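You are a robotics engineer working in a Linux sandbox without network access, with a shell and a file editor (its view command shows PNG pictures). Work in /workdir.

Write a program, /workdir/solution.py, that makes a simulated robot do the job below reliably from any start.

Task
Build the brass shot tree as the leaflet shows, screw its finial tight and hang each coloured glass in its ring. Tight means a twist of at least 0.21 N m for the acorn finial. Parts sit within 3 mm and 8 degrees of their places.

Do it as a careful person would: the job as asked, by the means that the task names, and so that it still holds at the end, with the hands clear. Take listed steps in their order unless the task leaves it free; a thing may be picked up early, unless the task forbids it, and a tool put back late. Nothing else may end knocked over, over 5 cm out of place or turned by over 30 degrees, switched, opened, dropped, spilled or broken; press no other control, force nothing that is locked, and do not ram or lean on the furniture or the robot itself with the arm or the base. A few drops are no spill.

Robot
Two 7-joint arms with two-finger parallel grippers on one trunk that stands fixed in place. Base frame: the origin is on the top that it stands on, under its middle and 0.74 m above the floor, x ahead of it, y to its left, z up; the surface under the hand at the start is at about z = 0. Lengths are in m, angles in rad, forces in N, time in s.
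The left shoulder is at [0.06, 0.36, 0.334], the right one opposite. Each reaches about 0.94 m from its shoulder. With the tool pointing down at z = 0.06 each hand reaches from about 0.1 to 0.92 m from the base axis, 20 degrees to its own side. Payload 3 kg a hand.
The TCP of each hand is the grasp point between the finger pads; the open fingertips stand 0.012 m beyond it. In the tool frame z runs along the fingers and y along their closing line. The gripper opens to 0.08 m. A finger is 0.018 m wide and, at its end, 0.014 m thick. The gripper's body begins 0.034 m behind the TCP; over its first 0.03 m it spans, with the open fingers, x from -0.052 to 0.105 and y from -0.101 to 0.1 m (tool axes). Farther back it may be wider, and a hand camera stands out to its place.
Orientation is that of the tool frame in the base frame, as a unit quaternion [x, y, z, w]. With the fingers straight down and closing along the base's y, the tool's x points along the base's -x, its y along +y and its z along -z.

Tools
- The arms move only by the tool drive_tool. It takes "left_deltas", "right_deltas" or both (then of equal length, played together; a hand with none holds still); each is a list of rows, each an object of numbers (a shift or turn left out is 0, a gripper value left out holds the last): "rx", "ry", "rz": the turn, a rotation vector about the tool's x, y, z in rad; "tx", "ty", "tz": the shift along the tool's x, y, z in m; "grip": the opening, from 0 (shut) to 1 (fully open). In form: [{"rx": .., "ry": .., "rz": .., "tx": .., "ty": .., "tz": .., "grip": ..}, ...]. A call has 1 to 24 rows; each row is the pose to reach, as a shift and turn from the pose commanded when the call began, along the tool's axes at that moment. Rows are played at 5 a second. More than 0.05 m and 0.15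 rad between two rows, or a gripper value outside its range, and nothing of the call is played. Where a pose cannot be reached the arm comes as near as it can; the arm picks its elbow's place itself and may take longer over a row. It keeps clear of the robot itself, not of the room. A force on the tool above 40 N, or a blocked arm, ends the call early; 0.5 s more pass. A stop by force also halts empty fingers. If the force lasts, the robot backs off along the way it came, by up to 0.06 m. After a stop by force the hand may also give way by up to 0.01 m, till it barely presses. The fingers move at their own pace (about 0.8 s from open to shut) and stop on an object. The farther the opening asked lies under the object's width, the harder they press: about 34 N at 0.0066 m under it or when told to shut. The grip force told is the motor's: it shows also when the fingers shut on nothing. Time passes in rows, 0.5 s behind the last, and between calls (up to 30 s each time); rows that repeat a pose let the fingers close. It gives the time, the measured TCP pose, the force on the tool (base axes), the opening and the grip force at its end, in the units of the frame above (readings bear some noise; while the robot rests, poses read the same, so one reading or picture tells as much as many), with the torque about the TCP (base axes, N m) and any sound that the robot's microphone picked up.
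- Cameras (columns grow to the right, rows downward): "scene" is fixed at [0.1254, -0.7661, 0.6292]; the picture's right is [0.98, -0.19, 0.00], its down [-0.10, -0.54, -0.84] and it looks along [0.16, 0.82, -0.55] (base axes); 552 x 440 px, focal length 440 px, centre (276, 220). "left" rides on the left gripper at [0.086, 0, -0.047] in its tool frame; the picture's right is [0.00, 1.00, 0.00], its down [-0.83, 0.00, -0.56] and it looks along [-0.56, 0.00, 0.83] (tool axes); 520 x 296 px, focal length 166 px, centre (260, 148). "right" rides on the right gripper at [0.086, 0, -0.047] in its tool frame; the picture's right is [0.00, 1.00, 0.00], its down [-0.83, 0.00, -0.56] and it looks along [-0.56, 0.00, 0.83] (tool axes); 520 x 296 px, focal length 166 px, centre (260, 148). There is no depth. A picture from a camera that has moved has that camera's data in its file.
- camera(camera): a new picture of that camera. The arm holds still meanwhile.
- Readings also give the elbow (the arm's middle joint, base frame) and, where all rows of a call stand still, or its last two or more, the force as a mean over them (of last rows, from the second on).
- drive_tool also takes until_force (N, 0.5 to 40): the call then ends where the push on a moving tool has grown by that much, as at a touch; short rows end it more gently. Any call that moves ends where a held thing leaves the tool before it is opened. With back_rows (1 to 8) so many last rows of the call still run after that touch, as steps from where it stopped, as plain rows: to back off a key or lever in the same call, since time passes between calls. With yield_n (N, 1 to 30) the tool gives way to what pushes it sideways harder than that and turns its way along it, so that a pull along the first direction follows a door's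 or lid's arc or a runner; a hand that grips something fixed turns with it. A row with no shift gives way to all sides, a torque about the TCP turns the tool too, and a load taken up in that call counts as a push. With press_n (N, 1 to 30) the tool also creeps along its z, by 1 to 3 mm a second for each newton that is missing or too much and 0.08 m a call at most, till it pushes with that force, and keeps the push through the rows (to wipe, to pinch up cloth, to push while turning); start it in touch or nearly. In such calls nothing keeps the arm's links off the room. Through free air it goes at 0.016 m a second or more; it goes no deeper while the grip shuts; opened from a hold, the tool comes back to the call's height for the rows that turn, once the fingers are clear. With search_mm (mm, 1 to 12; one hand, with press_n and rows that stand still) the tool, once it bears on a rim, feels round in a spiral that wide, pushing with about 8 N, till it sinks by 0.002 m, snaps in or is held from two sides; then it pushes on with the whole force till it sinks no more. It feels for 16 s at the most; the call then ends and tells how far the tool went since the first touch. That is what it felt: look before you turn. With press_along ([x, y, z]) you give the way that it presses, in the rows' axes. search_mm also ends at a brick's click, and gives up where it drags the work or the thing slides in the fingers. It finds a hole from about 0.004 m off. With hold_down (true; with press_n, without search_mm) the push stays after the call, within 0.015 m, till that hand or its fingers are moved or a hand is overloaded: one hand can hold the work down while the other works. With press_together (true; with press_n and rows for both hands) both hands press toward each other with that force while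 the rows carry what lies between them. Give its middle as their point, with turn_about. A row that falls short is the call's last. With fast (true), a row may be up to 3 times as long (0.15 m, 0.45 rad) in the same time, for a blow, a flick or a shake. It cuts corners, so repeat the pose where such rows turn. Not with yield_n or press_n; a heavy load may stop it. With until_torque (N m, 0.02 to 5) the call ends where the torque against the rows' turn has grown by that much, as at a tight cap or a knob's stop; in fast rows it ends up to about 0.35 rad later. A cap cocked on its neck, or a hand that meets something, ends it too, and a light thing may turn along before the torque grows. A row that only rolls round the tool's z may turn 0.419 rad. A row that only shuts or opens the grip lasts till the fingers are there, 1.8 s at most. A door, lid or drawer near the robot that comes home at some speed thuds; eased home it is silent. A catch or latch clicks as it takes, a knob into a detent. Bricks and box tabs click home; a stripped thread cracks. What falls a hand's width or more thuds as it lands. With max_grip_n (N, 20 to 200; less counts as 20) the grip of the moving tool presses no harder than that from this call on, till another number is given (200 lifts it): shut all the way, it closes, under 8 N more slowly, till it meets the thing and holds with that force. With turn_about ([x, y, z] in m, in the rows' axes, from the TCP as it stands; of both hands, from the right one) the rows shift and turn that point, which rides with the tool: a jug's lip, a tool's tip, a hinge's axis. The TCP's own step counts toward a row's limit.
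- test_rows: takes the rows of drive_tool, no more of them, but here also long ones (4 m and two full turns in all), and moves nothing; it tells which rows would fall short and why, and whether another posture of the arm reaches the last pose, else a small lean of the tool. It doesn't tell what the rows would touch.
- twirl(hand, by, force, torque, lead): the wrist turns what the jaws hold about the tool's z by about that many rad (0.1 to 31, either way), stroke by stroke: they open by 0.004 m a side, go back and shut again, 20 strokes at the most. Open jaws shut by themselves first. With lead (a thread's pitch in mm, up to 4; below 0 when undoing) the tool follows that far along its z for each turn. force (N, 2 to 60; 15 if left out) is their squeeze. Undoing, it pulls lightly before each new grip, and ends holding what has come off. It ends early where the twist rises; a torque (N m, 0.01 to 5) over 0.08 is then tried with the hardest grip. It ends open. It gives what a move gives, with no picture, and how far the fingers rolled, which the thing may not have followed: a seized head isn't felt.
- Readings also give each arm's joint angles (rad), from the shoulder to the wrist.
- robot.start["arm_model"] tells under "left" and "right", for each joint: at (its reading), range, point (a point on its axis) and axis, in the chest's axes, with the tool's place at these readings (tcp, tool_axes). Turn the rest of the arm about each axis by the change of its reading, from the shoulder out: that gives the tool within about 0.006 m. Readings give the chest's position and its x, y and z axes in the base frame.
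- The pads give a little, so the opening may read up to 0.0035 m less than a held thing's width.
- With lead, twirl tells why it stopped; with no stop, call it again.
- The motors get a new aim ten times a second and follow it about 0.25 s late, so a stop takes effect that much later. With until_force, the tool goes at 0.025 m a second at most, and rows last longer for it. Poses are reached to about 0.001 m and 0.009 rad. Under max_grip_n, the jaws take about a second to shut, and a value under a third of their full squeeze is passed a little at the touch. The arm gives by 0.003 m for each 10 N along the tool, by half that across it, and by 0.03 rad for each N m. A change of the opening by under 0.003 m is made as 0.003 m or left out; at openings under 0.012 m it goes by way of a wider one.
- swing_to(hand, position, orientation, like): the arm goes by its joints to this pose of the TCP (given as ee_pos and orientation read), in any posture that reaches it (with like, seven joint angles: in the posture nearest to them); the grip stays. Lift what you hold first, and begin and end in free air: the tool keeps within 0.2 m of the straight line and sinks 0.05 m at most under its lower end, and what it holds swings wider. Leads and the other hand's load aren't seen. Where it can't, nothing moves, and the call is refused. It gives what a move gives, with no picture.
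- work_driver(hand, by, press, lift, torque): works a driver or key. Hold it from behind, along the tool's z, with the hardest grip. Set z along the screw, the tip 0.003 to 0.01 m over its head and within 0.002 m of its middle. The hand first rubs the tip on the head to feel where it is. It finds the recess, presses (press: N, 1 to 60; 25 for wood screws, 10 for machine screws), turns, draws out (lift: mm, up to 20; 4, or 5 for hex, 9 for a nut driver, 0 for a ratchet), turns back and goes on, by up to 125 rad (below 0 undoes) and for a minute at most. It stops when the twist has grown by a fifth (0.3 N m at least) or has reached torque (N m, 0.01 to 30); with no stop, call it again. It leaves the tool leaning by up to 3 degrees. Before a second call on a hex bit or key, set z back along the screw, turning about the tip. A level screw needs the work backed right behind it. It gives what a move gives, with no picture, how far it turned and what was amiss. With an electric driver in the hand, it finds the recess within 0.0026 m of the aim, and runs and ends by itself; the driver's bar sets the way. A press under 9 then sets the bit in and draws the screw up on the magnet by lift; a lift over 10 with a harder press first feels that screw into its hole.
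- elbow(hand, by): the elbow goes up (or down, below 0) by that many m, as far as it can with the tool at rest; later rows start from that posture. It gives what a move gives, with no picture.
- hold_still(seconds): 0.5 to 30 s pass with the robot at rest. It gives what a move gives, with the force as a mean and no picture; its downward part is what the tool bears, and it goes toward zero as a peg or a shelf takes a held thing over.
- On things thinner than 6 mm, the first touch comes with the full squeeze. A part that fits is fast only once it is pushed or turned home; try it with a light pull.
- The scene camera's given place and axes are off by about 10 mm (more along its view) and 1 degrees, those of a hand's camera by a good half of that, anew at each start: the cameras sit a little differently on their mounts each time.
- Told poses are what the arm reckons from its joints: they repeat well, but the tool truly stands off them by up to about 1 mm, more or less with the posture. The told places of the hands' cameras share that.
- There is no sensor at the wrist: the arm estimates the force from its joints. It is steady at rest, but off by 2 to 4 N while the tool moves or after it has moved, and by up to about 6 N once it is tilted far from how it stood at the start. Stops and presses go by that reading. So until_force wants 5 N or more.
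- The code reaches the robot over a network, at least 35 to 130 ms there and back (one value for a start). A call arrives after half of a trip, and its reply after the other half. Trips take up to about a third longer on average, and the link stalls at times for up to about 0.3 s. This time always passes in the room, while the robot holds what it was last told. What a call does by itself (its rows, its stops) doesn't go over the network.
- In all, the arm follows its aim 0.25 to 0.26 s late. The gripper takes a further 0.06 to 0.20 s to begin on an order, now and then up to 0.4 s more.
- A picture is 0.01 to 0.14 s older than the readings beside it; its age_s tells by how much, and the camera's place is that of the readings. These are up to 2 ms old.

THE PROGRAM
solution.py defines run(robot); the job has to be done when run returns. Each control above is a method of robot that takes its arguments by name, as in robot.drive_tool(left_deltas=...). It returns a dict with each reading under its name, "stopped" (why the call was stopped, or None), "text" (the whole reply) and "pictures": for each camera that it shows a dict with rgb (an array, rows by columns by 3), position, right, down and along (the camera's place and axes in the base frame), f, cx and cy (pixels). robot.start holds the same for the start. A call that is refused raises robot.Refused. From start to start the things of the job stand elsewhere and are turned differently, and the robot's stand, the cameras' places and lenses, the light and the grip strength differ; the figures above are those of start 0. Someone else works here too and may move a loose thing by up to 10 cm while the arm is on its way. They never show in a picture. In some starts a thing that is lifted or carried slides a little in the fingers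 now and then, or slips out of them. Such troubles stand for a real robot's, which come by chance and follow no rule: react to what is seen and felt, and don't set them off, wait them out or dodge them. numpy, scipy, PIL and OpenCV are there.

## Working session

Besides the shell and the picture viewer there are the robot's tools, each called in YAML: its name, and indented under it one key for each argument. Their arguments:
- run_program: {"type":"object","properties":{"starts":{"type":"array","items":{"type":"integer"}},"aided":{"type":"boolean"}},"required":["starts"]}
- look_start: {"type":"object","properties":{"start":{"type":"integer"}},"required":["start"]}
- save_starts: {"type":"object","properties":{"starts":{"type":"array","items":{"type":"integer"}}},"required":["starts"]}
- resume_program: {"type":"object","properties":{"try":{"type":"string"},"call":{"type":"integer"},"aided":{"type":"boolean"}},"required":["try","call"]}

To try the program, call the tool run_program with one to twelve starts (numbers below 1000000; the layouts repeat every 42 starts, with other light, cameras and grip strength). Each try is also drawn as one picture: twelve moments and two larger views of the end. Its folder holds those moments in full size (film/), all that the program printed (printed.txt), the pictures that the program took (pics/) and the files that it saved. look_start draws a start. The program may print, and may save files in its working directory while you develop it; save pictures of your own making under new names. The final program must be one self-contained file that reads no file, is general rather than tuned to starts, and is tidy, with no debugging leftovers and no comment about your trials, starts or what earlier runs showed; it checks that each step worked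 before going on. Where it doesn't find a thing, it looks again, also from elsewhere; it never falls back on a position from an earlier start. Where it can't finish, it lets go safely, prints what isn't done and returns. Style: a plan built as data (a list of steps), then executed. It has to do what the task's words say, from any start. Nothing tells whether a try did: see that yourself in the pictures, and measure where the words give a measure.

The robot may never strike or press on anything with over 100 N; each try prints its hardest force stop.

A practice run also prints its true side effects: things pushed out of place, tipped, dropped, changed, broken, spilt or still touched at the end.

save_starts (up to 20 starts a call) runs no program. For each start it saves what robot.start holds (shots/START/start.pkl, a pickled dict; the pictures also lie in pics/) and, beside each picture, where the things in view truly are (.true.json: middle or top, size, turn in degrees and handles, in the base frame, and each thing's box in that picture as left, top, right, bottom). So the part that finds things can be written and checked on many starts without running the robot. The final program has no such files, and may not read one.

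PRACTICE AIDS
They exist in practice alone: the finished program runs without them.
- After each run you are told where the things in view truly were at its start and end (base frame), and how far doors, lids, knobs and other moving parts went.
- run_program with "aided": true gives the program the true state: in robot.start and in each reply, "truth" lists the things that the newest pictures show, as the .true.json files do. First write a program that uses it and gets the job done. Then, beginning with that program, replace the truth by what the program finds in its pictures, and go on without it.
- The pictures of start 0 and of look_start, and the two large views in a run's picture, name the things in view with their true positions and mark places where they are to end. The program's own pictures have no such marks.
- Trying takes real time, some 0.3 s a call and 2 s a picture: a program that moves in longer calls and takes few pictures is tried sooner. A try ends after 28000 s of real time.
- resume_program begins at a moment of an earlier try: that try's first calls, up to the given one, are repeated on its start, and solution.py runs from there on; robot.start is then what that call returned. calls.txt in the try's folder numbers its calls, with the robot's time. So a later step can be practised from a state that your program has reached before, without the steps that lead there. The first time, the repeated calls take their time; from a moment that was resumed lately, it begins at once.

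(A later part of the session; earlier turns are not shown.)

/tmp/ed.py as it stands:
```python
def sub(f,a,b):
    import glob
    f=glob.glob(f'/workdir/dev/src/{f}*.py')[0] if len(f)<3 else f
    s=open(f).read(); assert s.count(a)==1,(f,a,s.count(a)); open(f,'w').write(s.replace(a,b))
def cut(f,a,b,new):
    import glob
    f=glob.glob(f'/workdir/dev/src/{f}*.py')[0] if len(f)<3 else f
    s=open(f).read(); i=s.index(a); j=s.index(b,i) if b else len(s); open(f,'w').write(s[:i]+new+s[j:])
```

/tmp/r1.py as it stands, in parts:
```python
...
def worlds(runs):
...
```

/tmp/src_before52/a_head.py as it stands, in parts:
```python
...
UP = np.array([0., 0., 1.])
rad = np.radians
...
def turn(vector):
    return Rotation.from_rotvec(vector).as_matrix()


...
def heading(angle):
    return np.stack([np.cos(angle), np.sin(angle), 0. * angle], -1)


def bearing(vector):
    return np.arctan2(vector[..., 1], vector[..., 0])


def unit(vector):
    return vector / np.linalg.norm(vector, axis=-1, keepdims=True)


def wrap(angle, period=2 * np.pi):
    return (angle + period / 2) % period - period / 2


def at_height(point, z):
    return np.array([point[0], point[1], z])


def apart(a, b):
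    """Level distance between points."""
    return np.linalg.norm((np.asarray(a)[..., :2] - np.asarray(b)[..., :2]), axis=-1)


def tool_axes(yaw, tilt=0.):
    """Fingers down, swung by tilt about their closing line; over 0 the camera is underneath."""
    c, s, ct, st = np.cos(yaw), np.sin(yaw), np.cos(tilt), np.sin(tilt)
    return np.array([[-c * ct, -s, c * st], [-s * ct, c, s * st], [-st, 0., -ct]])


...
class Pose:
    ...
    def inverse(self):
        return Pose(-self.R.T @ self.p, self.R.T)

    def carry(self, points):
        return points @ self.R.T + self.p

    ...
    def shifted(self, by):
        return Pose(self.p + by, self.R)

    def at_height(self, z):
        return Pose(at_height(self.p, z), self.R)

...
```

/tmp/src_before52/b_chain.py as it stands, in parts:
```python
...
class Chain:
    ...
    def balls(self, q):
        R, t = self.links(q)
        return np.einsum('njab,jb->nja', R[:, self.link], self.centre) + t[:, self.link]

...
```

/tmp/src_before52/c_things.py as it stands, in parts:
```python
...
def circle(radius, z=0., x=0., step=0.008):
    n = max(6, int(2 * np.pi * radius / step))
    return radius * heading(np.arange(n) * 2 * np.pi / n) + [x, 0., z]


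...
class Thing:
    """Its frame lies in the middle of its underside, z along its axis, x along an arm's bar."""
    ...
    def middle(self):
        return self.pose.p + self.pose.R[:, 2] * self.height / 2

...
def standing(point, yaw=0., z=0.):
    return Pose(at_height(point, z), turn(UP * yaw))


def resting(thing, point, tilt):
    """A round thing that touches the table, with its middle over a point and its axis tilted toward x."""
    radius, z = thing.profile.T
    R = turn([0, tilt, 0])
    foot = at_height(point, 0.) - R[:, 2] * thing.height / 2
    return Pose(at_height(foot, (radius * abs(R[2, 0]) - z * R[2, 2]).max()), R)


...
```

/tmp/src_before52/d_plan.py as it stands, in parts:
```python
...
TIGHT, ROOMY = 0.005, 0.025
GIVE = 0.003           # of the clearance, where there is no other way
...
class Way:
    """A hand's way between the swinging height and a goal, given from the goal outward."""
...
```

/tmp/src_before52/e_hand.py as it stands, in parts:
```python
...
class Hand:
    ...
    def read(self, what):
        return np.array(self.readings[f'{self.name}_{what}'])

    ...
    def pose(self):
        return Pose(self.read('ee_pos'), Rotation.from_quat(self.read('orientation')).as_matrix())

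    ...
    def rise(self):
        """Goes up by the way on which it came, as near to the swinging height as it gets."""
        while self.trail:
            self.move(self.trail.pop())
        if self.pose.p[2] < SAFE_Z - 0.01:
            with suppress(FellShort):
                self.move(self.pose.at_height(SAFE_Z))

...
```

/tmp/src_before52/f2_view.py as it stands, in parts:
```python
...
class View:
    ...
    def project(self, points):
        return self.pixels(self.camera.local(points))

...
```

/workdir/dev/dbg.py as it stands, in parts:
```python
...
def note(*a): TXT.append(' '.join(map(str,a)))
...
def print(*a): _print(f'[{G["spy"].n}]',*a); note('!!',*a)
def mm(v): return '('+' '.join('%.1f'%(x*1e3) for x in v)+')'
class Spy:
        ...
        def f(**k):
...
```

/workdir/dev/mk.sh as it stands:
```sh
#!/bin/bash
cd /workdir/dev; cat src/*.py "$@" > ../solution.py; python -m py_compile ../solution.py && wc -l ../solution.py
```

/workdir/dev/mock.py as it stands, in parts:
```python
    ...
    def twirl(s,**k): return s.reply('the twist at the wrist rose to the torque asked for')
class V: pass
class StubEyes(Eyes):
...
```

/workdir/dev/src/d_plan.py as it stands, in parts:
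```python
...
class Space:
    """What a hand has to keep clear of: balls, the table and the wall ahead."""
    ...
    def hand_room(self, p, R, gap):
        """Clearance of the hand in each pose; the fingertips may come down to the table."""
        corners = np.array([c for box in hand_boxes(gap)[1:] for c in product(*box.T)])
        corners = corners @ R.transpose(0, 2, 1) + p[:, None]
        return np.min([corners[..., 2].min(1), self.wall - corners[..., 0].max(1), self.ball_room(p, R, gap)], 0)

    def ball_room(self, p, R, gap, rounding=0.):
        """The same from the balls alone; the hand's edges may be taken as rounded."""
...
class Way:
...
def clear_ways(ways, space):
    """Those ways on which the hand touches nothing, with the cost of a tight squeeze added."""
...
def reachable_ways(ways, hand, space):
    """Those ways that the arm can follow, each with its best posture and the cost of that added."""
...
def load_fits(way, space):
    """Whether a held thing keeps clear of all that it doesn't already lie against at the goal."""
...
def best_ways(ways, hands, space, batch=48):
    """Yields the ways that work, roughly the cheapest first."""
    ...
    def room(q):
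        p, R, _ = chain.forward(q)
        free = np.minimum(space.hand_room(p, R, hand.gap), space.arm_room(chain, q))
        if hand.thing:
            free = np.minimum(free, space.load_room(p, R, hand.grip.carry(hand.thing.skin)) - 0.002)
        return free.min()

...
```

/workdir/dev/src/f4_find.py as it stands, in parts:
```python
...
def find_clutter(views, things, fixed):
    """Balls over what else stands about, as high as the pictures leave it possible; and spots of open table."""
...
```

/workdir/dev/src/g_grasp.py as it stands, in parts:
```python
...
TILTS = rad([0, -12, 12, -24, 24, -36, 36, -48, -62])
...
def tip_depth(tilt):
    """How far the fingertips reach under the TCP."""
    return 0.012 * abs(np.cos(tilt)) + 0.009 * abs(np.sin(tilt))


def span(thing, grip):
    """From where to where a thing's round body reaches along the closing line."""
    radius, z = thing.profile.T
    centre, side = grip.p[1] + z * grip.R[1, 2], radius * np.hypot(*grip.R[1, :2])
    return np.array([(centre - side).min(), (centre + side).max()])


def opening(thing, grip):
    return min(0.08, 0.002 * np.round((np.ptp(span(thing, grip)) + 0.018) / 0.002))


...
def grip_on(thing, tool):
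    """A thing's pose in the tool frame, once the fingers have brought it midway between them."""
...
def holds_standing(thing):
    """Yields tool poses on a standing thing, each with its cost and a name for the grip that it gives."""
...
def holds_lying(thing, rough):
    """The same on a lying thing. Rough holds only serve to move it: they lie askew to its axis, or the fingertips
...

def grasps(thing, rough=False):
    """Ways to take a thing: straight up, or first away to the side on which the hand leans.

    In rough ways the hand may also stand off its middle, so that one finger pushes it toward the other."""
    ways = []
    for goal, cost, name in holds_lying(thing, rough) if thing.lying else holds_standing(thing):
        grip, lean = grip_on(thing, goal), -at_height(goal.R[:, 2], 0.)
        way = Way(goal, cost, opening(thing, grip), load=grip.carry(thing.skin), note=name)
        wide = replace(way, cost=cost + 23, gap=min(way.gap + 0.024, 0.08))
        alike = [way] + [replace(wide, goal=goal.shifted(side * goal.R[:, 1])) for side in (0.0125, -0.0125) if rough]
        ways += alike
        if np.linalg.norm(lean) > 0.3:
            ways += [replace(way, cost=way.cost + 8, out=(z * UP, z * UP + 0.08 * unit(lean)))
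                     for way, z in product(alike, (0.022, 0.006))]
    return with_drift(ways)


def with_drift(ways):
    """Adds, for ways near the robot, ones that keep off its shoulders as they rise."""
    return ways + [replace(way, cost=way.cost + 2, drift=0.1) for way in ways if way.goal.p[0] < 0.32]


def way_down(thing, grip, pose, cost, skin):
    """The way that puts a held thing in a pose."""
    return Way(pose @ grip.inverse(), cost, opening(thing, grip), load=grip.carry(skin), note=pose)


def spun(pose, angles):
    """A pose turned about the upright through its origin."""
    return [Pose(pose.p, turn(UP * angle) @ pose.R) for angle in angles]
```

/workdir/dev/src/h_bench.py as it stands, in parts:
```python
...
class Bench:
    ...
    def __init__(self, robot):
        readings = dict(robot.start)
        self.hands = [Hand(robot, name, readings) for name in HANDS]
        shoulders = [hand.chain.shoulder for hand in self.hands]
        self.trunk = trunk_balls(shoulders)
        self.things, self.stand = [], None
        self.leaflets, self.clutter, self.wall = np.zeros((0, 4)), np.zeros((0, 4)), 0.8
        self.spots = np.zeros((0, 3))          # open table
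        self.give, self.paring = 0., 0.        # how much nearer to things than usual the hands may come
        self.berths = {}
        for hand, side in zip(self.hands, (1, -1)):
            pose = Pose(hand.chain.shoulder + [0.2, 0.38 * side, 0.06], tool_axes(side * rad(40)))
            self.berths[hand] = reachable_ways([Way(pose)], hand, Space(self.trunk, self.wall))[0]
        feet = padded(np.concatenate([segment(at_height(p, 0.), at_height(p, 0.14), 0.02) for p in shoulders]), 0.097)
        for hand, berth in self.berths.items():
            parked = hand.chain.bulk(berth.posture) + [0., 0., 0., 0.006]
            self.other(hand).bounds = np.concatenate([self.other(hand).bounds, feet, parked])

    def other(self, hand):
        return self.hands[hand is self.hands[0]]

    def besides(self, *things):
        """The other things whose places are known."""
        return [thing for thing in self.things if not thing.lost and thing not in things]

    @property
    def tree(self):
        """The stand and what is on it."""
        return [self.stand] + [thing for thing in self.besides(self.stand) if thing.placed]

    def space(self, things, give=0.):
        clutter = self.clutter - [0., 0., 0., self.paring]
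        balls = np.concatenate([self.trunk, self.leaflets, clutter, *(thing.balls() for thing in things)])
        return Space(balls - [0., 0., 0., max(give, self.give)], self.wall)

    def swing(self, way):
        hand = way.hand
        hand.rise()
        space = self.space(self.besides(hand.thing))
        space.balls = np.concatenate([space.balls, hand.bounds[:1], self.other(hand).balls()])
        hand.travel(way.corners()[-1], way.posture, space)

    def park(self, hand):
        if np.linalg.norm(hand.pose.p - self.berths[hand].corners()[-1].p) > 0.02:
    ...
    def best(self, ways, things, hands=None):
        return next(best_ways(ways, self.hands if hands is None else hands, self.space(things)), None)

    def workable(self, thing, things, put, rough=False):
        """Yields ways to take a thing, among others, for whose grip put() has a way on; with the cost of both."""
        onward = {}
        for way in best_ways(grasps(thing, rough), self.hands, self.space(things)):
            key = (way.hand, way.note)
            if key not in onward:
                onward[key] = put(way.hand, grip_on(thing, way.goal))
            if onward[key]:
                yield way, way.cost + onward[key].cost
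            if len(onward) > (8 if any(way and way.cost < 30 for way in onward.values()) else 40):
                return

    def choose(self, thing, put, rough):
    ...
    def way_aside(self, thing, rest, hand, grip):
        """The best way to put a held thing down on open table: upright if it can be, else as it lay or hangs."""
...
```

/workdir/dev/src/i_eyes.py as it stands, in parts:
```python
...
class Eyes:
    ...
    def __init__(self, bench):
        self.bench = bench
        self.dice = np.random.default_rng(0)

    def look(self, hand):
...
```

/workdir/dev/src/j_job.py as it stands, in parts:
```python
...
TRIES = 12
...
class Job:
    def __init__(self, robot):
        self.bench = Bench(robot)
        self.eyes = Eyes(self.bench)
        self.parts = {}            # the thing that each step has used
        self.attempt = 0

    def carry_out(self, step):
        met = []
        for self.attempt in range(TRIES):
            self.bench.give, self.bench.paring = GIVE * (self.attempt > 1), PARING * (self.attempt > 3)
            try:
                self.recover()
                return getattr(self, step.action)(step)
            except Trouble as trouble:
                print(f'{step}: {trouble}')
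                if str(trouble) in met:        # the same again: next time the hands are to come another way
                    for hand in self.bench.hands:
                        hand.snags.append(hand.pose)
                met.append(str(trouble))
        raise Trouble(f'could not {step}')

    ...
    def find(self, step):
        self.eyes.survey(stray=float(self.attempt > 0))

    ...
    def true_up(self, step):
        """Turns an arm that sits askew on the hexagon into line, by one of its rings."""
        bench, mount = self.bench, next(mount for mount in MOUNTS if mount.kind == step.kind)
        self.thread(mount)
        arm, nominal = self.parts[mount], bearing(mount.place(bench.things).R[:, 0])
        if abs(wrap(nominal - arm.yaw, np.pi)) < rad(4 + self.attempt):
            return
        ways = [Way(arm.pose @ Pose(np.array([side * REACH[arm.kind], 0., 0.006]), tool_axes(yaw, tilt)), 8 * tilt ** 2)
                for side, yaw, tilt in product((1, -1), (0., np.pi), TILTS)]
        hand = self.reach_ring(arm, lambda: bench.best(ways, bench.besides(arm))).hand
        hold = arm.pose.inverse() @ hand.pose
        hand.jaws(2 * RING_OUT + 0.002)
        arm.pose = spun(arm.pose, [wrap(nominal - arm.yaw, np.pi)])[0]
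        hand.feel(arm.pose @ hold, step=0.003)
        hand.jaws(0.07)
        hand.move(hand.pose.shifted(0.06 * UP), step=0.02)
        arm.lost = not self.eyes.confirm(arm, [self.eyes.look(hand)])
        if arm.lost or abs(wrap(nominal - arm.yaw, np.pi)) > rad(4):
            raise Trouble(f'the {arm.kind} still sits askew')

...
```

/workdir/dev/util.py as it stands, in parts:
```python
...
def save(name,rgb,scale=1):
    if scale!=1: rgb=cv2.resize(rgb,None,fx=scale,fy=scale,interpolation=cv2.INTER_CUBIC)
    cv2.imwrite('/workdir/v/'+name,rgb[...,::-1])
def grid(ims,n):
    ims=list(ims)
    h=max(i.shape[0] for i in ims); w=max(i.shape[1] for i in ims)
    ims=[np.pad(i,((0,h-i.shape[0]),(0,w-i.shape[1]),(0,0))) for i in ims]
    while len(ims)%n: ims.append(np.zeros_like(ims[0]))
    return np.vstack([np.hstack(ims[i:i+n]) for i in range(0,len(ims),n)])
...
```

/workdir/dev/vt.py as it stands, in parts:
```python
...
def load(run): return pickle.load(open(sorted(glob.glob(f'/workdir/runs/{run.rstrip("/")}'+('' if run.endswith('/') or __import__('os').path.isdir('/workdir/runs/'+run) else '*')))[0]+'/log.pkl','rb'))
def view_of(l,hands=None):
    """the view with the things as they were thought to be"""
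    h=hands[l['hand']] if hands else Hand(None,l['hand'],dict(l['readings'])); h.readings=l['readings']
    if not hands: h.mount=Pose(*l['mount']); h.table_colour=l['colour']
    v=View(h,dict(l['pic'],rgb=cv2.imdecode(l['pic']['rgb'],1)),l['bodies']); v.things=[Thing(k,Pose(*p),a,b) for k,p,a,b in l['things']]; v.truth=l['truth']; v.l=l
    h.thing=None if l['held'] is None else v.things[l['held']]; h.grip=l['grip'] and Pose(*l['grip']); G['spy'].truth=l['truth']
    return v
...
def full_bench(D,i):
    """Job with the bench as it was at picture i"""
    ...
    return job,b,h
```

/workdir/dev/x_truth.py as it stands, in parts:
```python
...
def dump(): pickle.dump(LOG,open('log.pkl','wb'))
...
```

```bash
cd /workdir/dev; (OMP_NUM_THREADS=1 python mock.py "range(0,14)" 5 > /tmp/mock0.txt 2>&1 &) ; cat > /tmp/d8.py <<'E'
exec(open('/tmp/r1.py').read().split("if __name__")[0])
for run,job,b,V,T in worlds(['051_start69']):
    fx=np.concatenate([b.trunk,b.leaflets]); b.clutter=find_clutter(V,b.things,fx)[0]; b.give=GIVE; b.paring=PARING
    th=Thing('sleeve',standing([0.206,-0.3228],rad(-135.6))@resting(Thing('sleeve',None),UP,np.pi/2))
    for t in T:
        if apart(t['centre'],th.middle)<0.25: print(t['name'],t['centre'],t['size'],t['yaw'],t['foot_top_z'])
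    W=grasps(th,True); sp=b.space([b.stand]); C=clear_ways(W,sp); print('clear',len(C),'of',len(W))
    for hand in b.hands:
        R=[w for k in range(0,len(C),48) for w in reachable_ways(C[k:k+48],hand,sp)]; print('  ',hand.name,len(R),sum(load_fits(w,sp) for w in R))
    print([(np.degrees(w.note[:2]).round().tolist(),w.note[2:],w.drift,len(w.out)) for w in sorted(C,key=cost_of)[:10]])
    sp2=Space(b.trunk-[0,0,0,GIVE],b.wall); C=clear_ways(W,sp2); print('trunk only',len(C))
    for hand in b.hands:
        R=[w for k in range(0,min(len(C),1500),48) for w in reachable_ways(C[k:k+48],hand,sp2)]; print('  ',hand.name,len(R),[(round(w.cost),np.degrees(w.note[:2]).round().tolist(),w.drift,len(w.out)) for w in sorted(R,key=cost_of)[:6]])
    import PIL.Image
    im=np.full((700,700,3),255,np.uint8); f=lambda p:(int(350-(p[1]+0.32)*1500),int(350-(p[0]-0.2)*1500))
    for bl in b.clutter[np.argsort(b.clutter[:,2])]: cv2.circle(im,f(bl),int((bl[3]-PARING)*1500),(255,int(255-bl[2]*1600),0),-1)
    for bl in b.trunk: cv2.circle(im,f(bl),int(bl[3]*1500),(0,0,0),1)
    for bl in th.balls(): cv2.circle(im,f(bl),1,(0,0,255),-1)
    for t in T:
        h=np.array(t['size'][:2])/2; c=np.array([[1,1],[1,-1],[-1,-1],[-1,1]])*h; P=np.c_[c,np.zeros(4)]@turn(UP*rad(t['yaw'])).T+at_height(t['centre'],0)
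        cv2.polylines(im,[np.array([f(p) for p in P])],True,(0,160,0),1)
    D=load('051_start69'); v=view_of(D['log'][-1]); u,w=np.rint(v.project(th.middle)*3).astype(int); o=cv2.resize(v.rgb.astype(np.uint8),None,fx=3,fy=3)
    save('a.png',grid([im,np.pad(o,((350,350),(350,350),(0,0)))[w:w+700,u:u+700]],2))
E
OMP_NUM_THREADS=1 python /tmp/d8.py
```

```text
mist pump [0.36, -0.385, 0.057] [0.024, 0.024, 0.102] -90.0 [0.006, 0.108]
amber rinse bottle [0.375, -0.475, 0.046] [0.039, 0.039, 0.092] -90.0 [0.0, 0.092]
pump holder [0.36, -0.385, 0.039] [0.05, 0.05, 0.078] -90.0 [0.0, 0.078]
speed pourer [0.26, -0.363, 0.043] [0.026, 0.026, 0.072] -90.0 [0.007, 0.079]
lemon twist [0.24, -0.55, 0.009] [0.03, 0.018, 0.018] -20.0 [0.0, 0.018]
cork holder [0.26, -0.385, 0.012] [0.092, 0.04, 0.024] -90.0 [0.0, 0.024]
dasher top [0.26, -0.407, 0.032] [0.02, 0.02, 0.044] -91.0 [0.01, 0.054]
clear 16 of 10248
   left 0 0
   right 0 0
[([0.0, 315.0], (0.023, 0.0), 0.0, 0), ([0.0, 315.0], (0.023, 0.0), 0.1, 0), ([0.0, 315.0], (0.023, 0.0), 0.0, 0), ([0.0, 315.0], (0.023, 0.0), 0.1, 0), ([0.0, 315.0], (0.006, 0.007), 0.0, 0), ([0.0, 315.0], (0.006, 0.007), 0.1, 0), ([0.0, 315.0], (0.023, 0.007), 0.0, 0), ([0.0, 315.0], (0.023, 0.007), 0.1, 0), ([0.0, 315.0], (0.023, 0.007), 0.0, 0), ([0.0, 315.0], (0.006, 0.007), 0.0, 0)]
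trunk only 1897
   left 694 [(15, [24.0, 345.0], 0.1, 0), (16, [-48.0, 165.0], 0.1, 0), (16, [24.0, 345.0], 0.0, 2), (16, [24.0, 345.0], 0.0, 2), (16, [24.0, 15.0], 0.1, 0), (18, [24.0, 345.0], 0.1, 2)]
   right 440 [(19, [-48.0, 165.0], 0.1, 0), (21, [-48.0, 165.0], 0.0, 2), (22, [-48.0, 165.0], 0.0, 2), (23, [-48.0, 135.0], 0.1, 0), (23, [-48.0, 165.0], 0.1, 2), (24, [-48.0, 195.0], 0.1, 0)]
```

View /workdir/v/a.png

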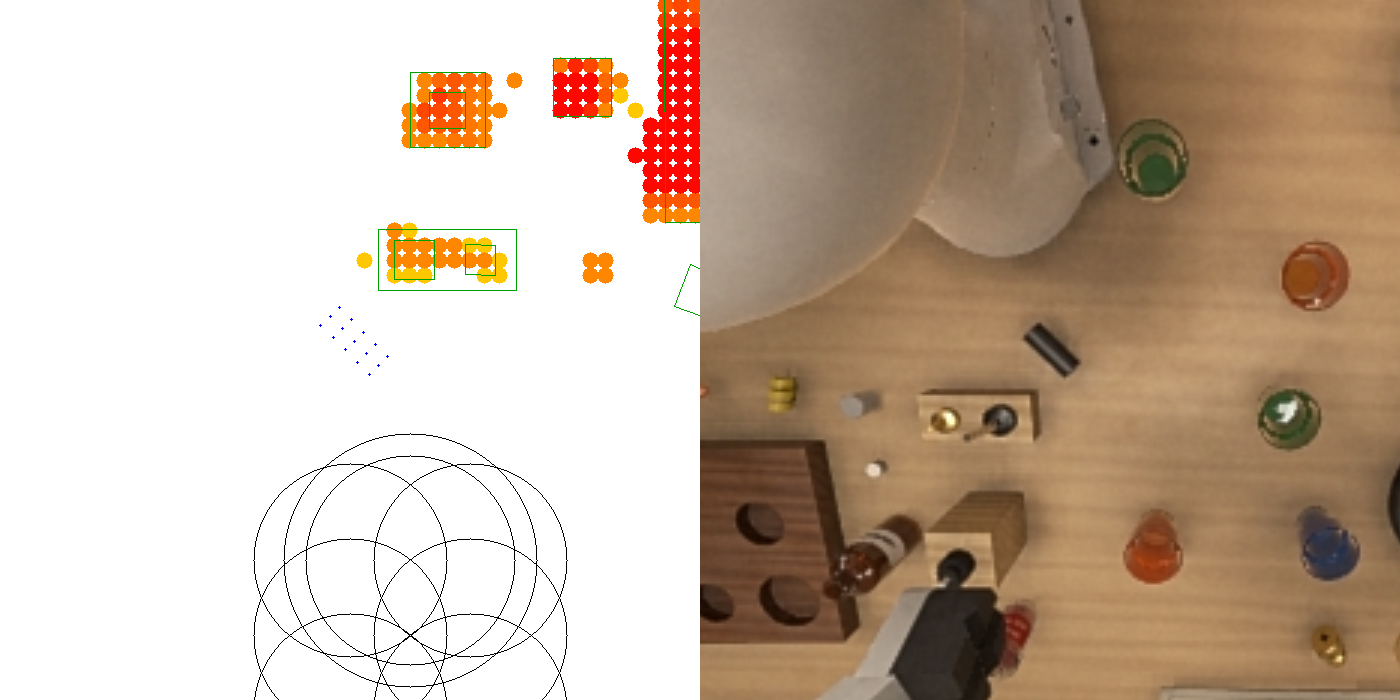

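```bash
cd /workdir/dev; cat > /tmp/r5.py <<'E'
exec(open('/tmp/r1.py').read().split("if __name__")[0])
C=[c for c in pickle.load(open(f'/tmp/cases{sys.argv[1]}.pkl','rb')) if c[5] is None]; out=[]
if sys.argv[1]=='0':
    C=[('051_start69','sleeve',*(lambda P:(P.p,P.R))(standing([0.206,-0.3228],rad(-135.6))@resting(Thing('sleeve',None),UP,np.pi/2)))]+C
else: C=[('049_start16','green glass',*(lambda P:(P.p,P.R))(standing([0.3507,-0.2885],rad(10.8))@resting(Thing('green glass',None),UP,rad(79))))]+C
W={}
for run,job,b,V,T in worlds(dict.fromkeys(c[0] for c in C)):
    fx=np.concatenate([b.trunk,b.leaflets]); b.clutter=find_clutter(V,b.things,fx)[0]; b.give=GIVE; b.paring=PARING
    W[run]=dict(clutter=b.clutter,T=T)
    for c in C:
        if c[0]!=run: continue
        t=Thing(c[1],Pose(c[2],c[3])); w=b.best(grasps(t,True),[b.stand])
        out.append((*c[:4],w is not None))
pickle.dump((W,out),open(f'/tmp/dead{sys.argv[1]}.pkl','wb')); print(len(out),sum(o[4] for o in out))
E
OMP_NUM_THREADS=1 python /tmp/r5.py 0; cat /tmp/mock0.txt | cut -c1-150
```

```text
31 17
Traceback (most recent call last):
  File "/workdir/dev/mock.py", line 63, in <module>
    for n in eval(sys.argv[1]): trial(n)
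                                ~~~~~^^^
  File "/workdir/dev/mock.py", line 57, in trial
    for step in PLAN: t1=time.time(); job.carry_out(step); TT.append(time.time()-t1)
                                      ~~~~~~~~~~~~~^^^^^^
  File "<string>", line 1781, in carry_out
  File "<string>", line 2101, in thread
  File "<string>", line 2086, in mount
  File "<string>", line 2026, in fetch
  File "<string>", line 1966, in take
  File "<string>", line 1994, in grasp
  File "<string>", line 1984, in aim
AttributeError: 'V' object has no attribute 'edges'
```

```bash
cd /workdir/dev; sed -i 's/^class V: pass/class V:\n    def edges(s,*a): return [[0]*99]/' mock.py; (OMP_NUM_THREADS=1 python mock.py "range(0,14)" 5 > /tmp/mock0.txt 2>&1 &); OMP_NUM_THREADS=1 python /tmp/r5.py 1; cat /tmp/mock0.txt | cut -c1-150
```

```text
31 14
```

```bash
cd /workdir/dev; cat > /tmp/r6.py <<'E'
exec(open('/workdir/dev/vt.py').read())
W,C=pickle.load(open(f'/tmp/dead{sys.argv[1]}.pkl','rb')); rng=np.random.default_rng(0)
def sample(thing,n,roll_max):
    axis=thing.pose.R[:,2]; ways=[]; ground=0.
    for _ in range(n):
        yaw,tilt,roll=rng.uniform(0,6.283),rad(rng.uniform(-66,45)),rad(rng.uniform(-roll_max,roll_max))
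        skew=abs(wrap(yaw,np.pi))
        along=rng.choice([0.,1.,rng.uniform()])*thing.height; along=np.interp(skew,rad([45,70]),[along,thing.height/2])
        R=turn(heading(bearing(axis)+yaw)*roll)@tool_axes(bearing(axis)+yaw,tilt)
        tool=Pose(thing.pose.p+along*axis,R); grip=tool.inverse()@thing.pose; lo,hi=span(thing,grip)
        gap=rng.choice([g for g in (0.036,0.05,0.064,0.08) if g>min(hi-lo+0.009,0.079)]); play=max(0,(gap-(hi-lo))/2-0.004)
        p=tool.p+R[:,1]*((lo+hi)/2+play*rng.choice([-1,0,1]))
        tips=np.array(list(product((-0.009,0.009),(-gap/2-0.014,gap/2+0.014),(0.012,))))@R.T
        p[2]=0.002-tips[:,2].min()+rng.uniform(0,1)*(0.004 if thing.shape=='sleeve' else 0.012)
        if p[2]+tips[:,2].reshape(2,2).min(0).max()>{'sleeve':0.011,'glass':0.02,'finial':0.012}[thing.shape]+0.002: continue
        goal=Pose(p,R); lean=-at_height(R[:,2],0); g=grip_on(thing,goal)
        w=Way(goal,abs(roll)*20+tilt**2,gap,load=g.carry(thing.skin),note=np.degrees([yaw,tilt,roll]).round().tolist()+[round(along,3),gap]); ways.append(w)
    return ways
for run in W:
    D=load(run); L=D['log']; n=sum('find' in (l.get('step') or '') for l in L); job,b,h=full_bench(D,n); b.clutter=W[run]['clutter']; b.give=GIVE; b.paring=PARING
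    for c in C:
        if c[0]!=run or c[4]: continue
        t=Thing(c[1],Pose(c[2],c[3])); res=[]; sp=b.space([b.stand])
        for rm in (0,20):
            ways=sample(t,12000,rm); keep=[]
            for gap in {w.gap for w in ways}:
                al=[w for w in ways if w.gap==gap]; room=sp.hand_room(np.array([w.goal.p for w in al]),np.array([w.goal.R for w in al]),gap); keep+=list(compress(al,room>=TIGHT))
            ways=keep+[replace(w,cost=w.cost+8,out=(0.006*UP,0.006*UP-0.08*unit(at_height(w.goal.R[:,2],0)))) for w in keep]
            w=b.best(with_drift(ways),[b.stand]); res.append((len(keep),w and w.note))
            if w: break
        near=min(W[run]['T'],key=lambda o:apart(o['centre'],t.middle))
        print(run[-2:],c[1][:5],mm(t.middle[:2]),'%d'%np.degrees(bearing(t.pose.R[:,2])),res,'disc %.0f'%(1e3*apart(t.middle,b.stand.pose.p)),near['name'],'%.0f'%(1e3*apart(near['centre'],t.middle)),flush=True)
E
OMP_NUM_THREADS=1 python /tmp/r6.py 0; OMP_NUM_THREADS=1 python /tmp/r6.py 1;  cat /tmp/mock0.txt | cut -c1-150
```

```text
69 sleev (206.0 -322.8) -135 [(60, [210.0, -47.0, 0.0, np.float64(0.0), np.float64(0.05)])] disc 394 speed pourer 67
69 green (-15.9 -245.6) 37 [(136, None), (55, [30.0, -41.0, 9.0, np.float64(0.058), np.float64(0.08)])] disc 463 speed pourer 300
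69 sleev (-17.0 69.6) -14 [(114, None), (37, None)] disc 361 speed pourer 514
69 sleev (17.3 243.1) -59 [(188, [355.0, -47.0, 0.0, np.float64(0.046), np.float64(0.064)])] disc 381 slotted spoon 430
69 green (69.5 -245.0) 116 [(245, [141.0, 23.0, 0.0, np.float64(0.058), np.float64(0.08)])] disc 400 speed pourer 224
44 green (389.0 -336.5) 172 [(0, None), (0, None)] disc 344 mist pump 57
44 sleev (64.1 25.4) 106 [(0, None), (3, [276.0, -47.0, -4.0, np.float64(0.023), np.float64(0.064)])] disc 315 speed pourer 435
44 orang (220.7 -335.3) 78 [(12, None), (7, None)] disc 377 speed pourer 48
53 sleev (9.3 65.8) -23 [(45, None), (16, None)] disc 357 speed pourer 473
53 sleev (29.0 73.7) 108 [(490, [136.0, 24.0, 0.0, np.float64(0.046), np.float64(0.08)])] disc 339 speed pourer 473
59 sleev (62.9 251.8) -110 [(93, [214.0, 23.0, 0.0, np.float64(0.046), np.float64(0.064)])] disc 409 slotted spoon 340
59 sleev (455.6 484.5) -21 [(2, [4.0, -9.0, 0.0, np.float64(0.0), np.float64(0.064)])] disc 562 absinthe glass 105
59 finia (33.9 239.4) -31 [(120, [148.0, 30.0, 0.0, np.float64(0.041), np.float64(0.08)])] disc 419 slotted spoon 361
66 green (308.8 -385.2) 176 [(0, None), (0, None)] disc 409 mist pump 50
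16 green (350.7 -288.5) 10 [(0, None), (0, None)] disc 354 mist pump 47
51 blue  (447.0 -383.3) 61 [(58, [222.0, 23.0, 0.0, np.float64(0.058), np.float64(0.08)])] disc 426 red dasher bottle 53
51 finia (161.3 -377.9) -76 [(0, None), (0, None)] disc 393 speed pourer 60
51 blue  (412.2 -386.5) 16 [(7, None), (14, [34.0, -8.0, -4.0, np.float64(0.055), np.float64(0.08)])] disc 415 red dasher bottle 39
51 green (203.5 -357.8) 138 [(0, None), (0, None)] disc 365 speed pourer 56
51 finia (327.9 -391.5) 146 [(0, None), (0, None)] disc 398 mist pump 47
51 blue  (211.6 -360.1) -16 [(0, None), (0, None)] disc 366 speed pourer 53
51 finia (298.7 -394.0) -177 [(0, None), (0, None)] disc 397 mist pump 43
56 green (17.9 -80.6) 30 [(841, [93.0, 27.0, 0.0, np.float64(0.029), np.float64(0.08)])] disc 347 speed pourer 372
61 orang (378.8 -388.3) 169 [(0, None), (0, None)] disc 379 red dasher bottle 51
61 sleev (206.3 -57.1) 118 [(5, None), (4, [44.0, -30.0, -5.0, np.float64(0.046), np.float64(0.08)])] disc 86 speed pourer 356
61 green (-1.1 -78.0) 5 [(525, [109.0, 30.0, 0.0, np.float64(0.029), np.float64(0.08)])] disc 292 speed pourer 396
61 sleev (219.7 -76.0) 127 [(0, None), (0, None)] disc 85 speed pourer 337
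68 sleev (290.7 135.4) -143 [(26, [101.0, -3.0, 0.0, np.float64(0.023), np.float64(0.08)])] disc 87 speed pourer 449
68 sleev (152.1 549.7) -161 [(0, None), (0, None)] disc 516 slotted spoon 141
68 sleev (155.8 320.4) -153 [(59, [323.0, 27.0, 0.0, np.float64(0.0), np.float64(0.08)])] disc 315 pewter saucer 359
68 sleev (-57.9 -310.6) 141 [(0, None), (0, None)] disc 562 speed pourer 318
0 ok calls 297 pics 90 cpu 83 (lay 22) R:lon-11 L:sle-12 R:med L:sle+12 R:sho+12 L:gre+12 L:fin-12 R:gre+12 L:gre-12 R:ora-48 L:ora R:blu-12 L:blu
1 ok calls 302 pics 90 cpu 54 (lay 13) (no orange glass) L:lon-12 L:sle R:med L:sle R:sho+12 L:fin-18 R:ora-12 L:gre-48 L:gre+36 R:ora L:ora+12 L:blu 
2 ok calls 323 pics 98 cpu 94 (lay 20) L:sle-24 R:lon L:sle R:med L:sle R:sho-24 L:gre-12 L:fin+24 L:fin+24 R:gre R:gre L:ora-24 L:ora-24 L:blu-24 L:b
3 ok calls 316 pics 94 cpu 94 (lay 24) R:sle-48 R:fin L:lon R:sle R:med L:sle+12 R:sho L:fin-18 L:gre-12 R:gre L:ora-12 L:ora L:blu-12 R:blu
```

```bash
cd /workdir/dev; diff /tmp/src_before52/g_grasp.py src/g_grasp.py; cat ed.py
```

```text
58c58,59
<     """The same on a lying thing; rough holds lie askew to its axis and only serve to move it."""
---
>     """The same on a lying thing. Rough holds only serve to move it: they lie askew to its axis, or the fingertips
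>     just catch it."""
60,61c61,63
<     waist = {'sleeve': 0.023, 'glass': 0.046, 'finial': 0.011}[thing.shape]
<     for yaw in YAWS if rough else YAWS[::12]:
---
>     waists = {'sleeve': (0.023, 0.006, 0.04), 'glass': (0.046, 0.008), 'finial': (0.011, 0.028)}[thing.shape]
>     options = [(waists[0], 0.)] + [(waist, 0.007) for waist in waists if rough]
>     for yaw, (waist, short) in product(YAWS if rough else YAWS[::12], options):
63,68c65,73
<         point = thing.pose.p + axis * np.interp(skew, rad([25, 60]), [waist, thing.height / 2])
<         for tilt in TILTS[:8] if skew > 0.1 else rad(np.arange(-60, 30, 6)):
<             z = max(point[2], ground + tip_depth(tilt) + 0.002)
<             tool = Pose(at_height(point, z), tool_axes(bearing(axis) + yaw, tilt))
<             cost = 2 * tilt ** 2 + 6 * abs(np.sin(2 * skew)) + 2 * skew
<             if thing.shape == 'glass' and (skew > 0.1 or tool.R[:, 2] @ axis > -0.24):
---
>         if skew > rad(55) and waist != waists[0]:
>             continue
>         along = np.interp(skew, rad([25, 60]), [waist, thing.height / 2])
>         for tilt in TILTS if skew > 0.1 else rad(np.arange(-60, 30, 6)):
>             axes = tool_axes(bearing(axis) + yaw, tilt)
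>             point = thing.pose.p + along * axis - short * axes[:, 2]
>             tool = Pose(at_height(point, max(point[2], ground + tip_depth(tilt) + 0.002)), axes)
>             cost = 2 * tilt ** 2 + 6 * abs(np.sin(2 * skew)) + 2 * skew + 30 * (short > 0)
>             if thing.shape == 'glass' and (skew > 0.1 or axes[:, 2] @ axis > -0.24):
70c75
<             yield tool, cost, (tilt, yaw)
---
>             yield tool, cost, (tilt, yaw, waist, short)
def sub(f,a,b):
    import glob
    f=glob.glob(f'/workdir/dev/src/{f}*.py')[0] if len(f)<3 else f
    s=open(f).read(); assert s.count(a)==1,(f,a,s.count(a)); open(f,'w').write(s.replace(a,b))
def cut(f,a,b,new):
    import glob
    f=glob.glob(f'/workdir/dev/src/{f}*.py')[0] if len(f)<3 else f
    s=open(f).read(); i=s.index(a); j=s.index(b,i) if b else len(s); open(f,'w').write(s[:i]+new+s[j:])
```

```bash
cd /workdir/dev; cp -r src /tmp/src_53; cp /tmp/src_before52/g_grasp.py src/g_grasp.py; cat > e10.py <<'E'
from ed import *
sub('g',"for tilt in TILTS[:8] if skew > 0.1","for tilt in TILTS if skew > 0.1")
cut('g','def grasps(thing','def way_down','''def grasps(thing, rough=False):
    """Ways to take a thing. In rough ones the hand may stand off its middle: one finger pushes it to the other."""
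    ways = []
    for goal, cost, name in holds_lying(thing, rough) if thing.lying else holds_standing(thing):
        grip = grip_on(thing, goal)
        way = Way(goal, cost, opening(thing, grip), load=grip.carry(thing.skin), note=name)
        wide = replace(way, cost=cost + 23, gap=min(way.gap + 0.024, 0.08))
        ways += [way] + [replace(wide, goal=goal.shifted(side * goal.R[:, 1])) for side in (0.0125, -0.0125) if rough]
    return with_detours(ways)


def pinches(thing, space, dice):
    """Ways, drawn by chance, in which the fingertips just catch a lying thing; for where no proper hold has room."""
    axis, itself, ways = thing.pose.R[:, 2], Space(thing.balls(), np.inf), []
    for yaw, tilt, along, side, extra in dice.uniform([0, rad(-66), -2, -2, 0], [2 * np.pi, rad(45), 2, 2, 4], (9000, 5)):
        skew = abs(wrap(yaw, np.pi))
        along = np.clip(along, -1, 1) * np.interp(skew, rad([40, 70]), [1, 0])
        tool = Pose(thing.middle + along * thing.height / 2 * axis, tool_axes(bearing(axis) + yaw, tilt))
        low, high = span(thing, tool.inverse() @ thing.pose)
        gap = min(0.008 * int((high - low) / 0.008 + 2 + extra), 0.08)
        across = (low + high) / 2 + np.clip(side, -1, 1) * max((gap - high + low) / 2 - 0.004, 0.)
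        goal = tool.shifted(across * tool.R[:, 1] + (tip_depth(tilt) - 0.007) * UP)
        ways.append(Way(goal, 35 + 8 * abs(along) + 8 * np.sin(2 * skew), gap, note=(yaw, tilt)))
    ways = [replace(way, load=grip_on(thing, way.goal).carry(thing.skin)) for way in ways
            if (room := partial(Space.hand_room, p=way.goal.p[None], R=way.goal.R[None]))(space, gap=way.gap) > TIGHT
            and room(itself, gap=None) > 0.002]
    return with_detours(ways)


def with_detours(ways):
    """Adds ways that first lead off to the side on which the hand leans."""
    detours = [replace(way, cost=way.cost + 8, out=(z * UP, z * UP - 0.08 * heading(bearing(way.goal.R[:, 2]))))
               for way in ways if way.goal.R[2, 2] > -0.954 for z in (0.022, 0.006)]
    return with_drift(ways + detours)


def with_drift(ways):
    """Adds, for ways near the robot, ones that keep off its shoulders as they rise."""
    return ways + [replace(way, cost=way.cost + 2, drift=0.1) for way in ways if way.goal.p[0] < 0.32]


''')
E
python e10.py; cat /tmp/mock0.txt | cut -c1-100
```

```text
0 ok calls 297 pics 90 cpu 83 (lay 22) R:lon-11 L:sle-12 R:med L:sle+12 R:sho+12 L:gre+12 L:fin-12 R
1 ok calls 302 pics 90 cpu 54 (lay 13) (no orange glass) L:lon-12 L:sle R:med L:sle R:sho+12 L:fin-1
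2 ok calls 323 pics 98 cpu 94 (lay 20) L:sle-24 R:lon L:sle R:med L:sle R:sho-24 L:gre-12 L:fin+24 L
3 ok calls 316 pics 94 cpu 94 (lay 24) R:sle-48 R:fin L:lon R:sle R:med L:sle+12 R:sho L:fin-18 L:gr
```

```bash
cd /workdir/dev; ps aux | grep mock | head -3; cat > e10.py <<'E'
from ed import *
cut('g','def pinches','def with_detours','''def pinches(thing, dice):
    """Ways, drawn by chance, in which the fingertips just catch a lying thing; for where no proper hold has room."""
    axis, ways = thing.pose.R[:, 2], []
    for yaw, tilt, along, side, play in dice.uniform([0, -1.15, -2, -2, 2], [2 * np.pi, 0.8, 2, 2, 6], (9000, 5)):
        skew = abs(wrap(yaw, np.pi))
        along = np.clip(along, -1, 1) * np.interp(skew, rad([40, 70]), [1, 0])
        tool = Pose(thing.middle + along * thing.height / 2 * axis, tool_axes(bearing(axis) + yaw, tilt))
        low, high = span(thing, tool.inverse() @ thing.pose)
        gap = min(0.008 * int((high - low) / 0.008 + play), 0.08)
        across = (low + high) / 2 + np.clip(side, -1, 1) * max((gap - high + low) / 2 - 0.004, 0.)
        goal = tool.shifted(across * tool.R[:, 1] + (tip_depth(tilt) - 0.007) * UP)
        cost = 35 + 8 * abs(along) + 8 * np.sin(2 * skew)
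        ways.append(Way(goal, cost, gap, load=grip_on(thing, goal).carry(thing.skin), note=(yaw, tilt)))
    p, R = np.array([way.goal.p for way in ways]), np.array([way.goal.R for way in ways])
    return with_detours(list(compress(ways, Space(thing.balls(), np.inf).ball_room(p, R, None) > 0.002)))


''')
sub('h',"""        self.give, self.paring = 0., 0.        # how much nearer to things than usual the hands may come
""","""        self.setbacks = 0                      # in the step at hand; with more of them the hands dare more
        self.dice = np.random.default_rng(0)
""")
sub('h',"""    def space(self, things, give=0.):
        clutter = self.clutter - [0., 0., 0., self.paring]
""","""    @property
    def give(self):
        return GIVE * (self.setbacks > 1)

    @property
    def paring(self):
        return PARING * (self.setbacks > 4)

    def space(self, things, give=0.):
        clutter = self.clutter - [0., 0., 0., self.paring]
""")
sub('h',"""        onward = {}
        for way in best_ways(grasps(thing, rough), self.hands, self.space(things)):
""","""        ways, onward = grasps(thing, rough), {}
        if rough and thing.lying and self.setbacks > 2:
            ways += pinches(thing, self.dice)
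        for way in best_ways(ways, self.hands, self.space(things)):
""")
sub('i',"""        self.dice = np.random.default_rng(0)
""","")
s=open('src/i_eyes.py').read().replace('self.dice','self.bench.dice'); open('src/i_eyes.py','w').write(s)
sub('j',"""        self.attempt = 0
""","")
sub('j',"""        for self.attempt in range(TRIES):
            self.bench.give, self.bench.paring = GIVE * (self.attempt > 1), PARING * (self.attempt > 3)
""","""        for self.bench.setbacks in range(TRIES):
""")
sub('j',"stray=float(self.attempt > 0)","stray=float(self.bench.setbacks > 0)")
sub('j',"rad(4 + self.attempt)","rad(4 + bench.setbacks)")
E
python e10.py; grep -n attempt src/*.py; awk 'length>120{print FILENAME": "FNR}' src/*.py
cat > /tmp/r7.py <<'E'
exec(open('/workdir/dev/vt.py').read())
W,C=pickle.load(open(f'/tmp/dead{sys.argv[1]}.pkl','rb')); tot=0
for run in W:
    D=load(run); L=D['log']; n=sum('find' in (l.get('step') or '') for l in L); job,b,h=full_bench(D,n); b.clutter=W[run]['clutter']
    for c in C:
        if c[0]!=run: continue
        t=Thing(c[1],Pose(c[2],c[3])); res=[]; b.things=[b.stand,t]
        for b.setbacks in (2,3,5,6):
            t0=time.time(); rest=replace(t); w=b.choose(t,lambda hand,grip:b.way_aside(t,rest,hand,grip),True); res.append((w and round(w.cost),round(time.time()-t0)))
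            if w: tot+=1; break
        print(run[-2:],c[1][:5],mm(t.middle[:2]),c[4],res,flush=True)
print(tot,len(C))
E
OMP_NUM_THREADS=1 timeout 560 python /tmp/r7.py 0;  cat /tmp/mock0.txt | cut -c1-100
```

```text
agent    13043  0.0  0.0   4320  2668 ?        S    02:14   0:00 grep mock
src/e_hand.py:159:        for attempt in range(6):
src/e_hand.py:160:            route = next(islice(routes(self, posture, space), attempt, None), None)
69 sleev (206.0 -322.8) False [(None, 1), (None, 13), (61, 24)]
69 sleev (116.4 -270.8) True [(None, 0), (63, 24)]
69 green (-15.9 -245.6) False [(None, 0), (None, 10), (None, 11), (None, 10)]
69 sleev (-17.0 69.6) False [(None, 1), (None, 13), (None, 13), (None, 12)]
69 sleev (17.3 243.1) False [(None, 0), (None, 12), (73, 15)]
69 green (336.4 -332.2) True [(None, 1), (None, 14), (44, 36)]
69 green (69.5 -245.0) False [(None, 1), (66, 29)]
69 sleev (146.1 -296.5) True [(None, 0), (59, 11)]
69 green (110.9 -252.3) True [(None, 0), (51, 66)]
69 sleev (123.2 263.8) True [(None, 0), (50, 44)]
69 sleev (-34.3 235.3) True [(None, 1), (None, 18), (65, 19)]
44 green (389.0 -336.5) False [(None, 1), (None, 10), (None, 11), (None, 12)]
44 sleev (64.1 25.4) False [(None, 0), (None, 5), (None, 6), (None, 5)]
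44 sleev (554.7 -284.6) True [(None, 0), (46, 16)]
44 orang (220.7 -335.3) False [(None, 1), (None, 13), (66, 16)]
53 orang (413.3 -328.6) True [(None, 1), (62, 18)]
53 sleev (46.3 48.9) True [(None, 0), (64, 44)]
0 ok calls 297 pics 90 cpu 83 (lay 22) R:lon-11 L:sle-12 R:med L:sle+12 R:sho+12 L:gre+12 L:fin-12 R
1 ok calls 302 pics 90 cpu 54 (lay 13) (no orange glass) L:lon-12 L:sle R:med L:sle R:sho+12 L:fin-1
2 ok calls 323 pics 98 cpu 94 (lay 20) L:sle-24 R:lon L:sle R:med L:sle R:sho-24 L:gre-12 L:fin+24 L
3 ok calls 316 pics 94 cpu 94 (lay 24) R:sle-48 R:fin L:lon R:sle R:med L:sle+12 R:sho L:fin-18 L:gr
4 ok calls 304 pics 94 cpu 100 (lay 25) L:gre-12 L:lon R:sle L:med R:sle-12 R:sho+12 L:gre-12 R:fin+
5 ok calls 316 pics 98 cpu 119 (lay 22) L:gre-12 L:lon L:sle-11 L:med-24 R:sle+24 R:sho+12 R:fin-12 
6 ok calls 303 pics 94 cpu 83 (lay 19) L:blu-24 L:lon-24 R:sle-36 L:med-12 R:sle L:sho-36 L:fin-12 L
7 ok calls 291 pics 90 cpu 78 (lay 20) L:lon L:sle-12 R:med L:sle+24 R:sho-24 L:fin+12 R:fin+12 L:gr
8 ok calls 280 pics 86 cpu 63 (lay 20) R:lon R:sle+12 R:med L:sle R:sho+12 L:fin-6 L:gre L:gre L:ora
9 ok calls 311 pics 98 cpu 76 (lay 23) R:ora-12 L:lon-12 L:sle L:med L:sle-12 R:sho L:gre+24 L:ora-1
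10 ok calls 300 pics 90 cpu 58 (lay 13) (no green glass) R:lon L:sle R:med-12 L:sle+12 R:sho+24 L:fi
```

```bash
cd /workdir/dev; cat mkres.py; echo ----; cat inj.py; echo ---; grep -n "!!\|^STEP" /workdir/runs/051_start69/log.txt | head -30 | cut -c1-170; awk 'length>120{print FILENAME": "FNR}' src/*.py
```

```text
# python mkres.py RUN PICTURE FIRST LAST [extra files] : solution.py that goes on from that picture with PLAN[FIRST:LAST]
import sys,pickle,base64,subprocess,zlib
run,i,a,z=sys.argv[1],*map(int,sys.argv[2:5])
D=pickle.load(open(f'/workdir/runs/{run}/log.pkl','rb')); L=D['log']; l=L[i]
hands={x['hand']:(x['mount'],x['colour']) for x in L[14:i+1]}
for h in ('left','right'):
    if h not in hands: hands[h]=next((x['mount'],x['colour']) for x in L[i:] if x['hand']==h)
S=dict(readings=l['readings'],things=l['things'],hands=hands,world=D['world'],held=l['held'],grip=l['grip'],hand=l['hand'])
open('/tmp/res.py','w').write(f'''
import base64,zlib
S=pickle.loads(zlib.decompress(base64.b64decode("{base64.b64encode(zlib.compress(pickle.dumps(S))).decode()}")))
PLAN=PLAN[{a}:{z}]
@hook(Job,'__init__')
def _(old,s,robot):
    robot.start=dict(S['readings'],**robot.start); old(s,robot); b=s.bench
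    b.things=[Thing(k,Pose(*p),x,y) for k,p,x,y in S['things']]; b.stand=b.things[0]; G['world']=b.leaflets,b.clutter,b.spots,b.wall=S['world']
    for h in b.hands:
        h.mount=Pose(*S['hands'][h.name][0]); h.table_colour=S['hands'][h.name][1]
        if S['held'] is not None and h.name==S['hand']:
            t=b.things[S['held']]; h.hold(t,Pose(*S['grip'])); h.rest=next(Thing(t.kind,Pose(*x)) for x in [{"S['things'][S['held']][1]"}])
    for m in MOUNTS:
        for t in b.things:
            if t.placed and t.kind==m.kind and np.linalg.norm(t.pose.p-m.place(b.things).p)<0.012: s.parts[m]=t
''')
subprocess.run(['./mk.sh','dbg.py','/tmp/res.py',*sys.argv[5:]]); print('call',l['call'])
----

# ---- practice only: let go of parts in mid-air, to exercise the recovery
DICE=np.random.default_rng(); DROPPED=[]
@hook(Job,'grasp')
def _(old,s,thing,w):
    old(s,thing,w); hand=w.hand
    if thing in DROPPED or DICE.random()>0.75: return
    DROPPED.append(thing)
    with suppress(FellShort):
        hand.move(Pose(hand.pose.p-UP*DICE.uniform(0,0.12),turn(heading(DICE.uniform(0,7))*DICE.uniform(0,0.3))@hand.pose.R))
    hand.thing=None; hand.jaws(0.08); thing.lost=True; hand.call('hold_still',seconds=1.5) if 0 else None
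    raise Trouble(f'INJECTED drop of the {thing.kind}')
---
1:STEP find the parts call 0 cpu 1
64:STEP lay_out the parts call 54 cpu 50
66:STEP thread the long arm call 55 cpu 67
104:STEP true_up the long arm call 85 cpu 73
106:STEP thread the sleeve call 86 cpu 73
143:STEP thread the medium arm call 115 cpu 77
178:STEP true_up the medium arm call 142 cpu 82
180:STEP thread the sleeve call 143 cpu 82
201:!! thread the sleeve: the sleeve slipped out of the left hand
213:!! pick_out sleeve True like 0.80 from (264.2 -286.1 261.8) to (206.3 -322.5 9.8) tilt 90 ERR (0.3 -0.5 -0.2) tilt 90/90
214:!! aside sleeve
215:!! thread the sleeve: there is no way to take the sleeve
216:!! aside sleeve
217:!! thread the sleeve: there is no way to take the sleeve
227:!! pick_out sleeve True like 0.76 from (206.3 -322.5 9.8) to (206.2 -323.0 9.8) tilt 90 ERR (0.2 -1.0 -0.2) tilt 90/90
228:!! aside sleeve
229:!! thread the sleeve: there is no way to take the sleeve
242:!! pick_out sleeve True like 0.84 from (206.2 -323.0 9.8) to (206.7 -322.0 9.8) tilt 90 ERR (0.7 -0.0 -0.2) tilt 90/90
243:!! aside sleeve
244:!! thread the sleeve: there is no way to take the sleeve
256:!! pick_out sleeve True like 0.85 from (206.7 -322.0 9.8) to (206.9 -321.8 9.8) tilt 90 ERR (0.9 0.2 -0.2) tilt 90/90
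257:!! aside sleeve
258:!! thread the sleeve: there is no way to take the sleeve
267:!! pick_out sleeve True like 0.82 from (206.9 -321.8 9.8) to (206.0 -322.8 9.8) tilt 90 ERR (-0.0 -0.8 -0.2) tilt 90/90
268:!! aside sleeve
269:!! thread the sleeve: there is no way to take the sleeve
278:!! pick_out sleeve True like 0.84 from (206.0 -322.8 9.8) to (206.1 -322.6 9.8) tilt 90 ERR (0.1 -0.6 -0.2) tilt 90/90
279:!! aside sleeve
280:!! thread the sleeve: there is no way to take the sleeve
281:!! Stopped: could not thread the sleeve. Not done: thread the sleeve, thread the short arm, true_up the short arm, set_on the finial, look_over the arms, true_up the 
```

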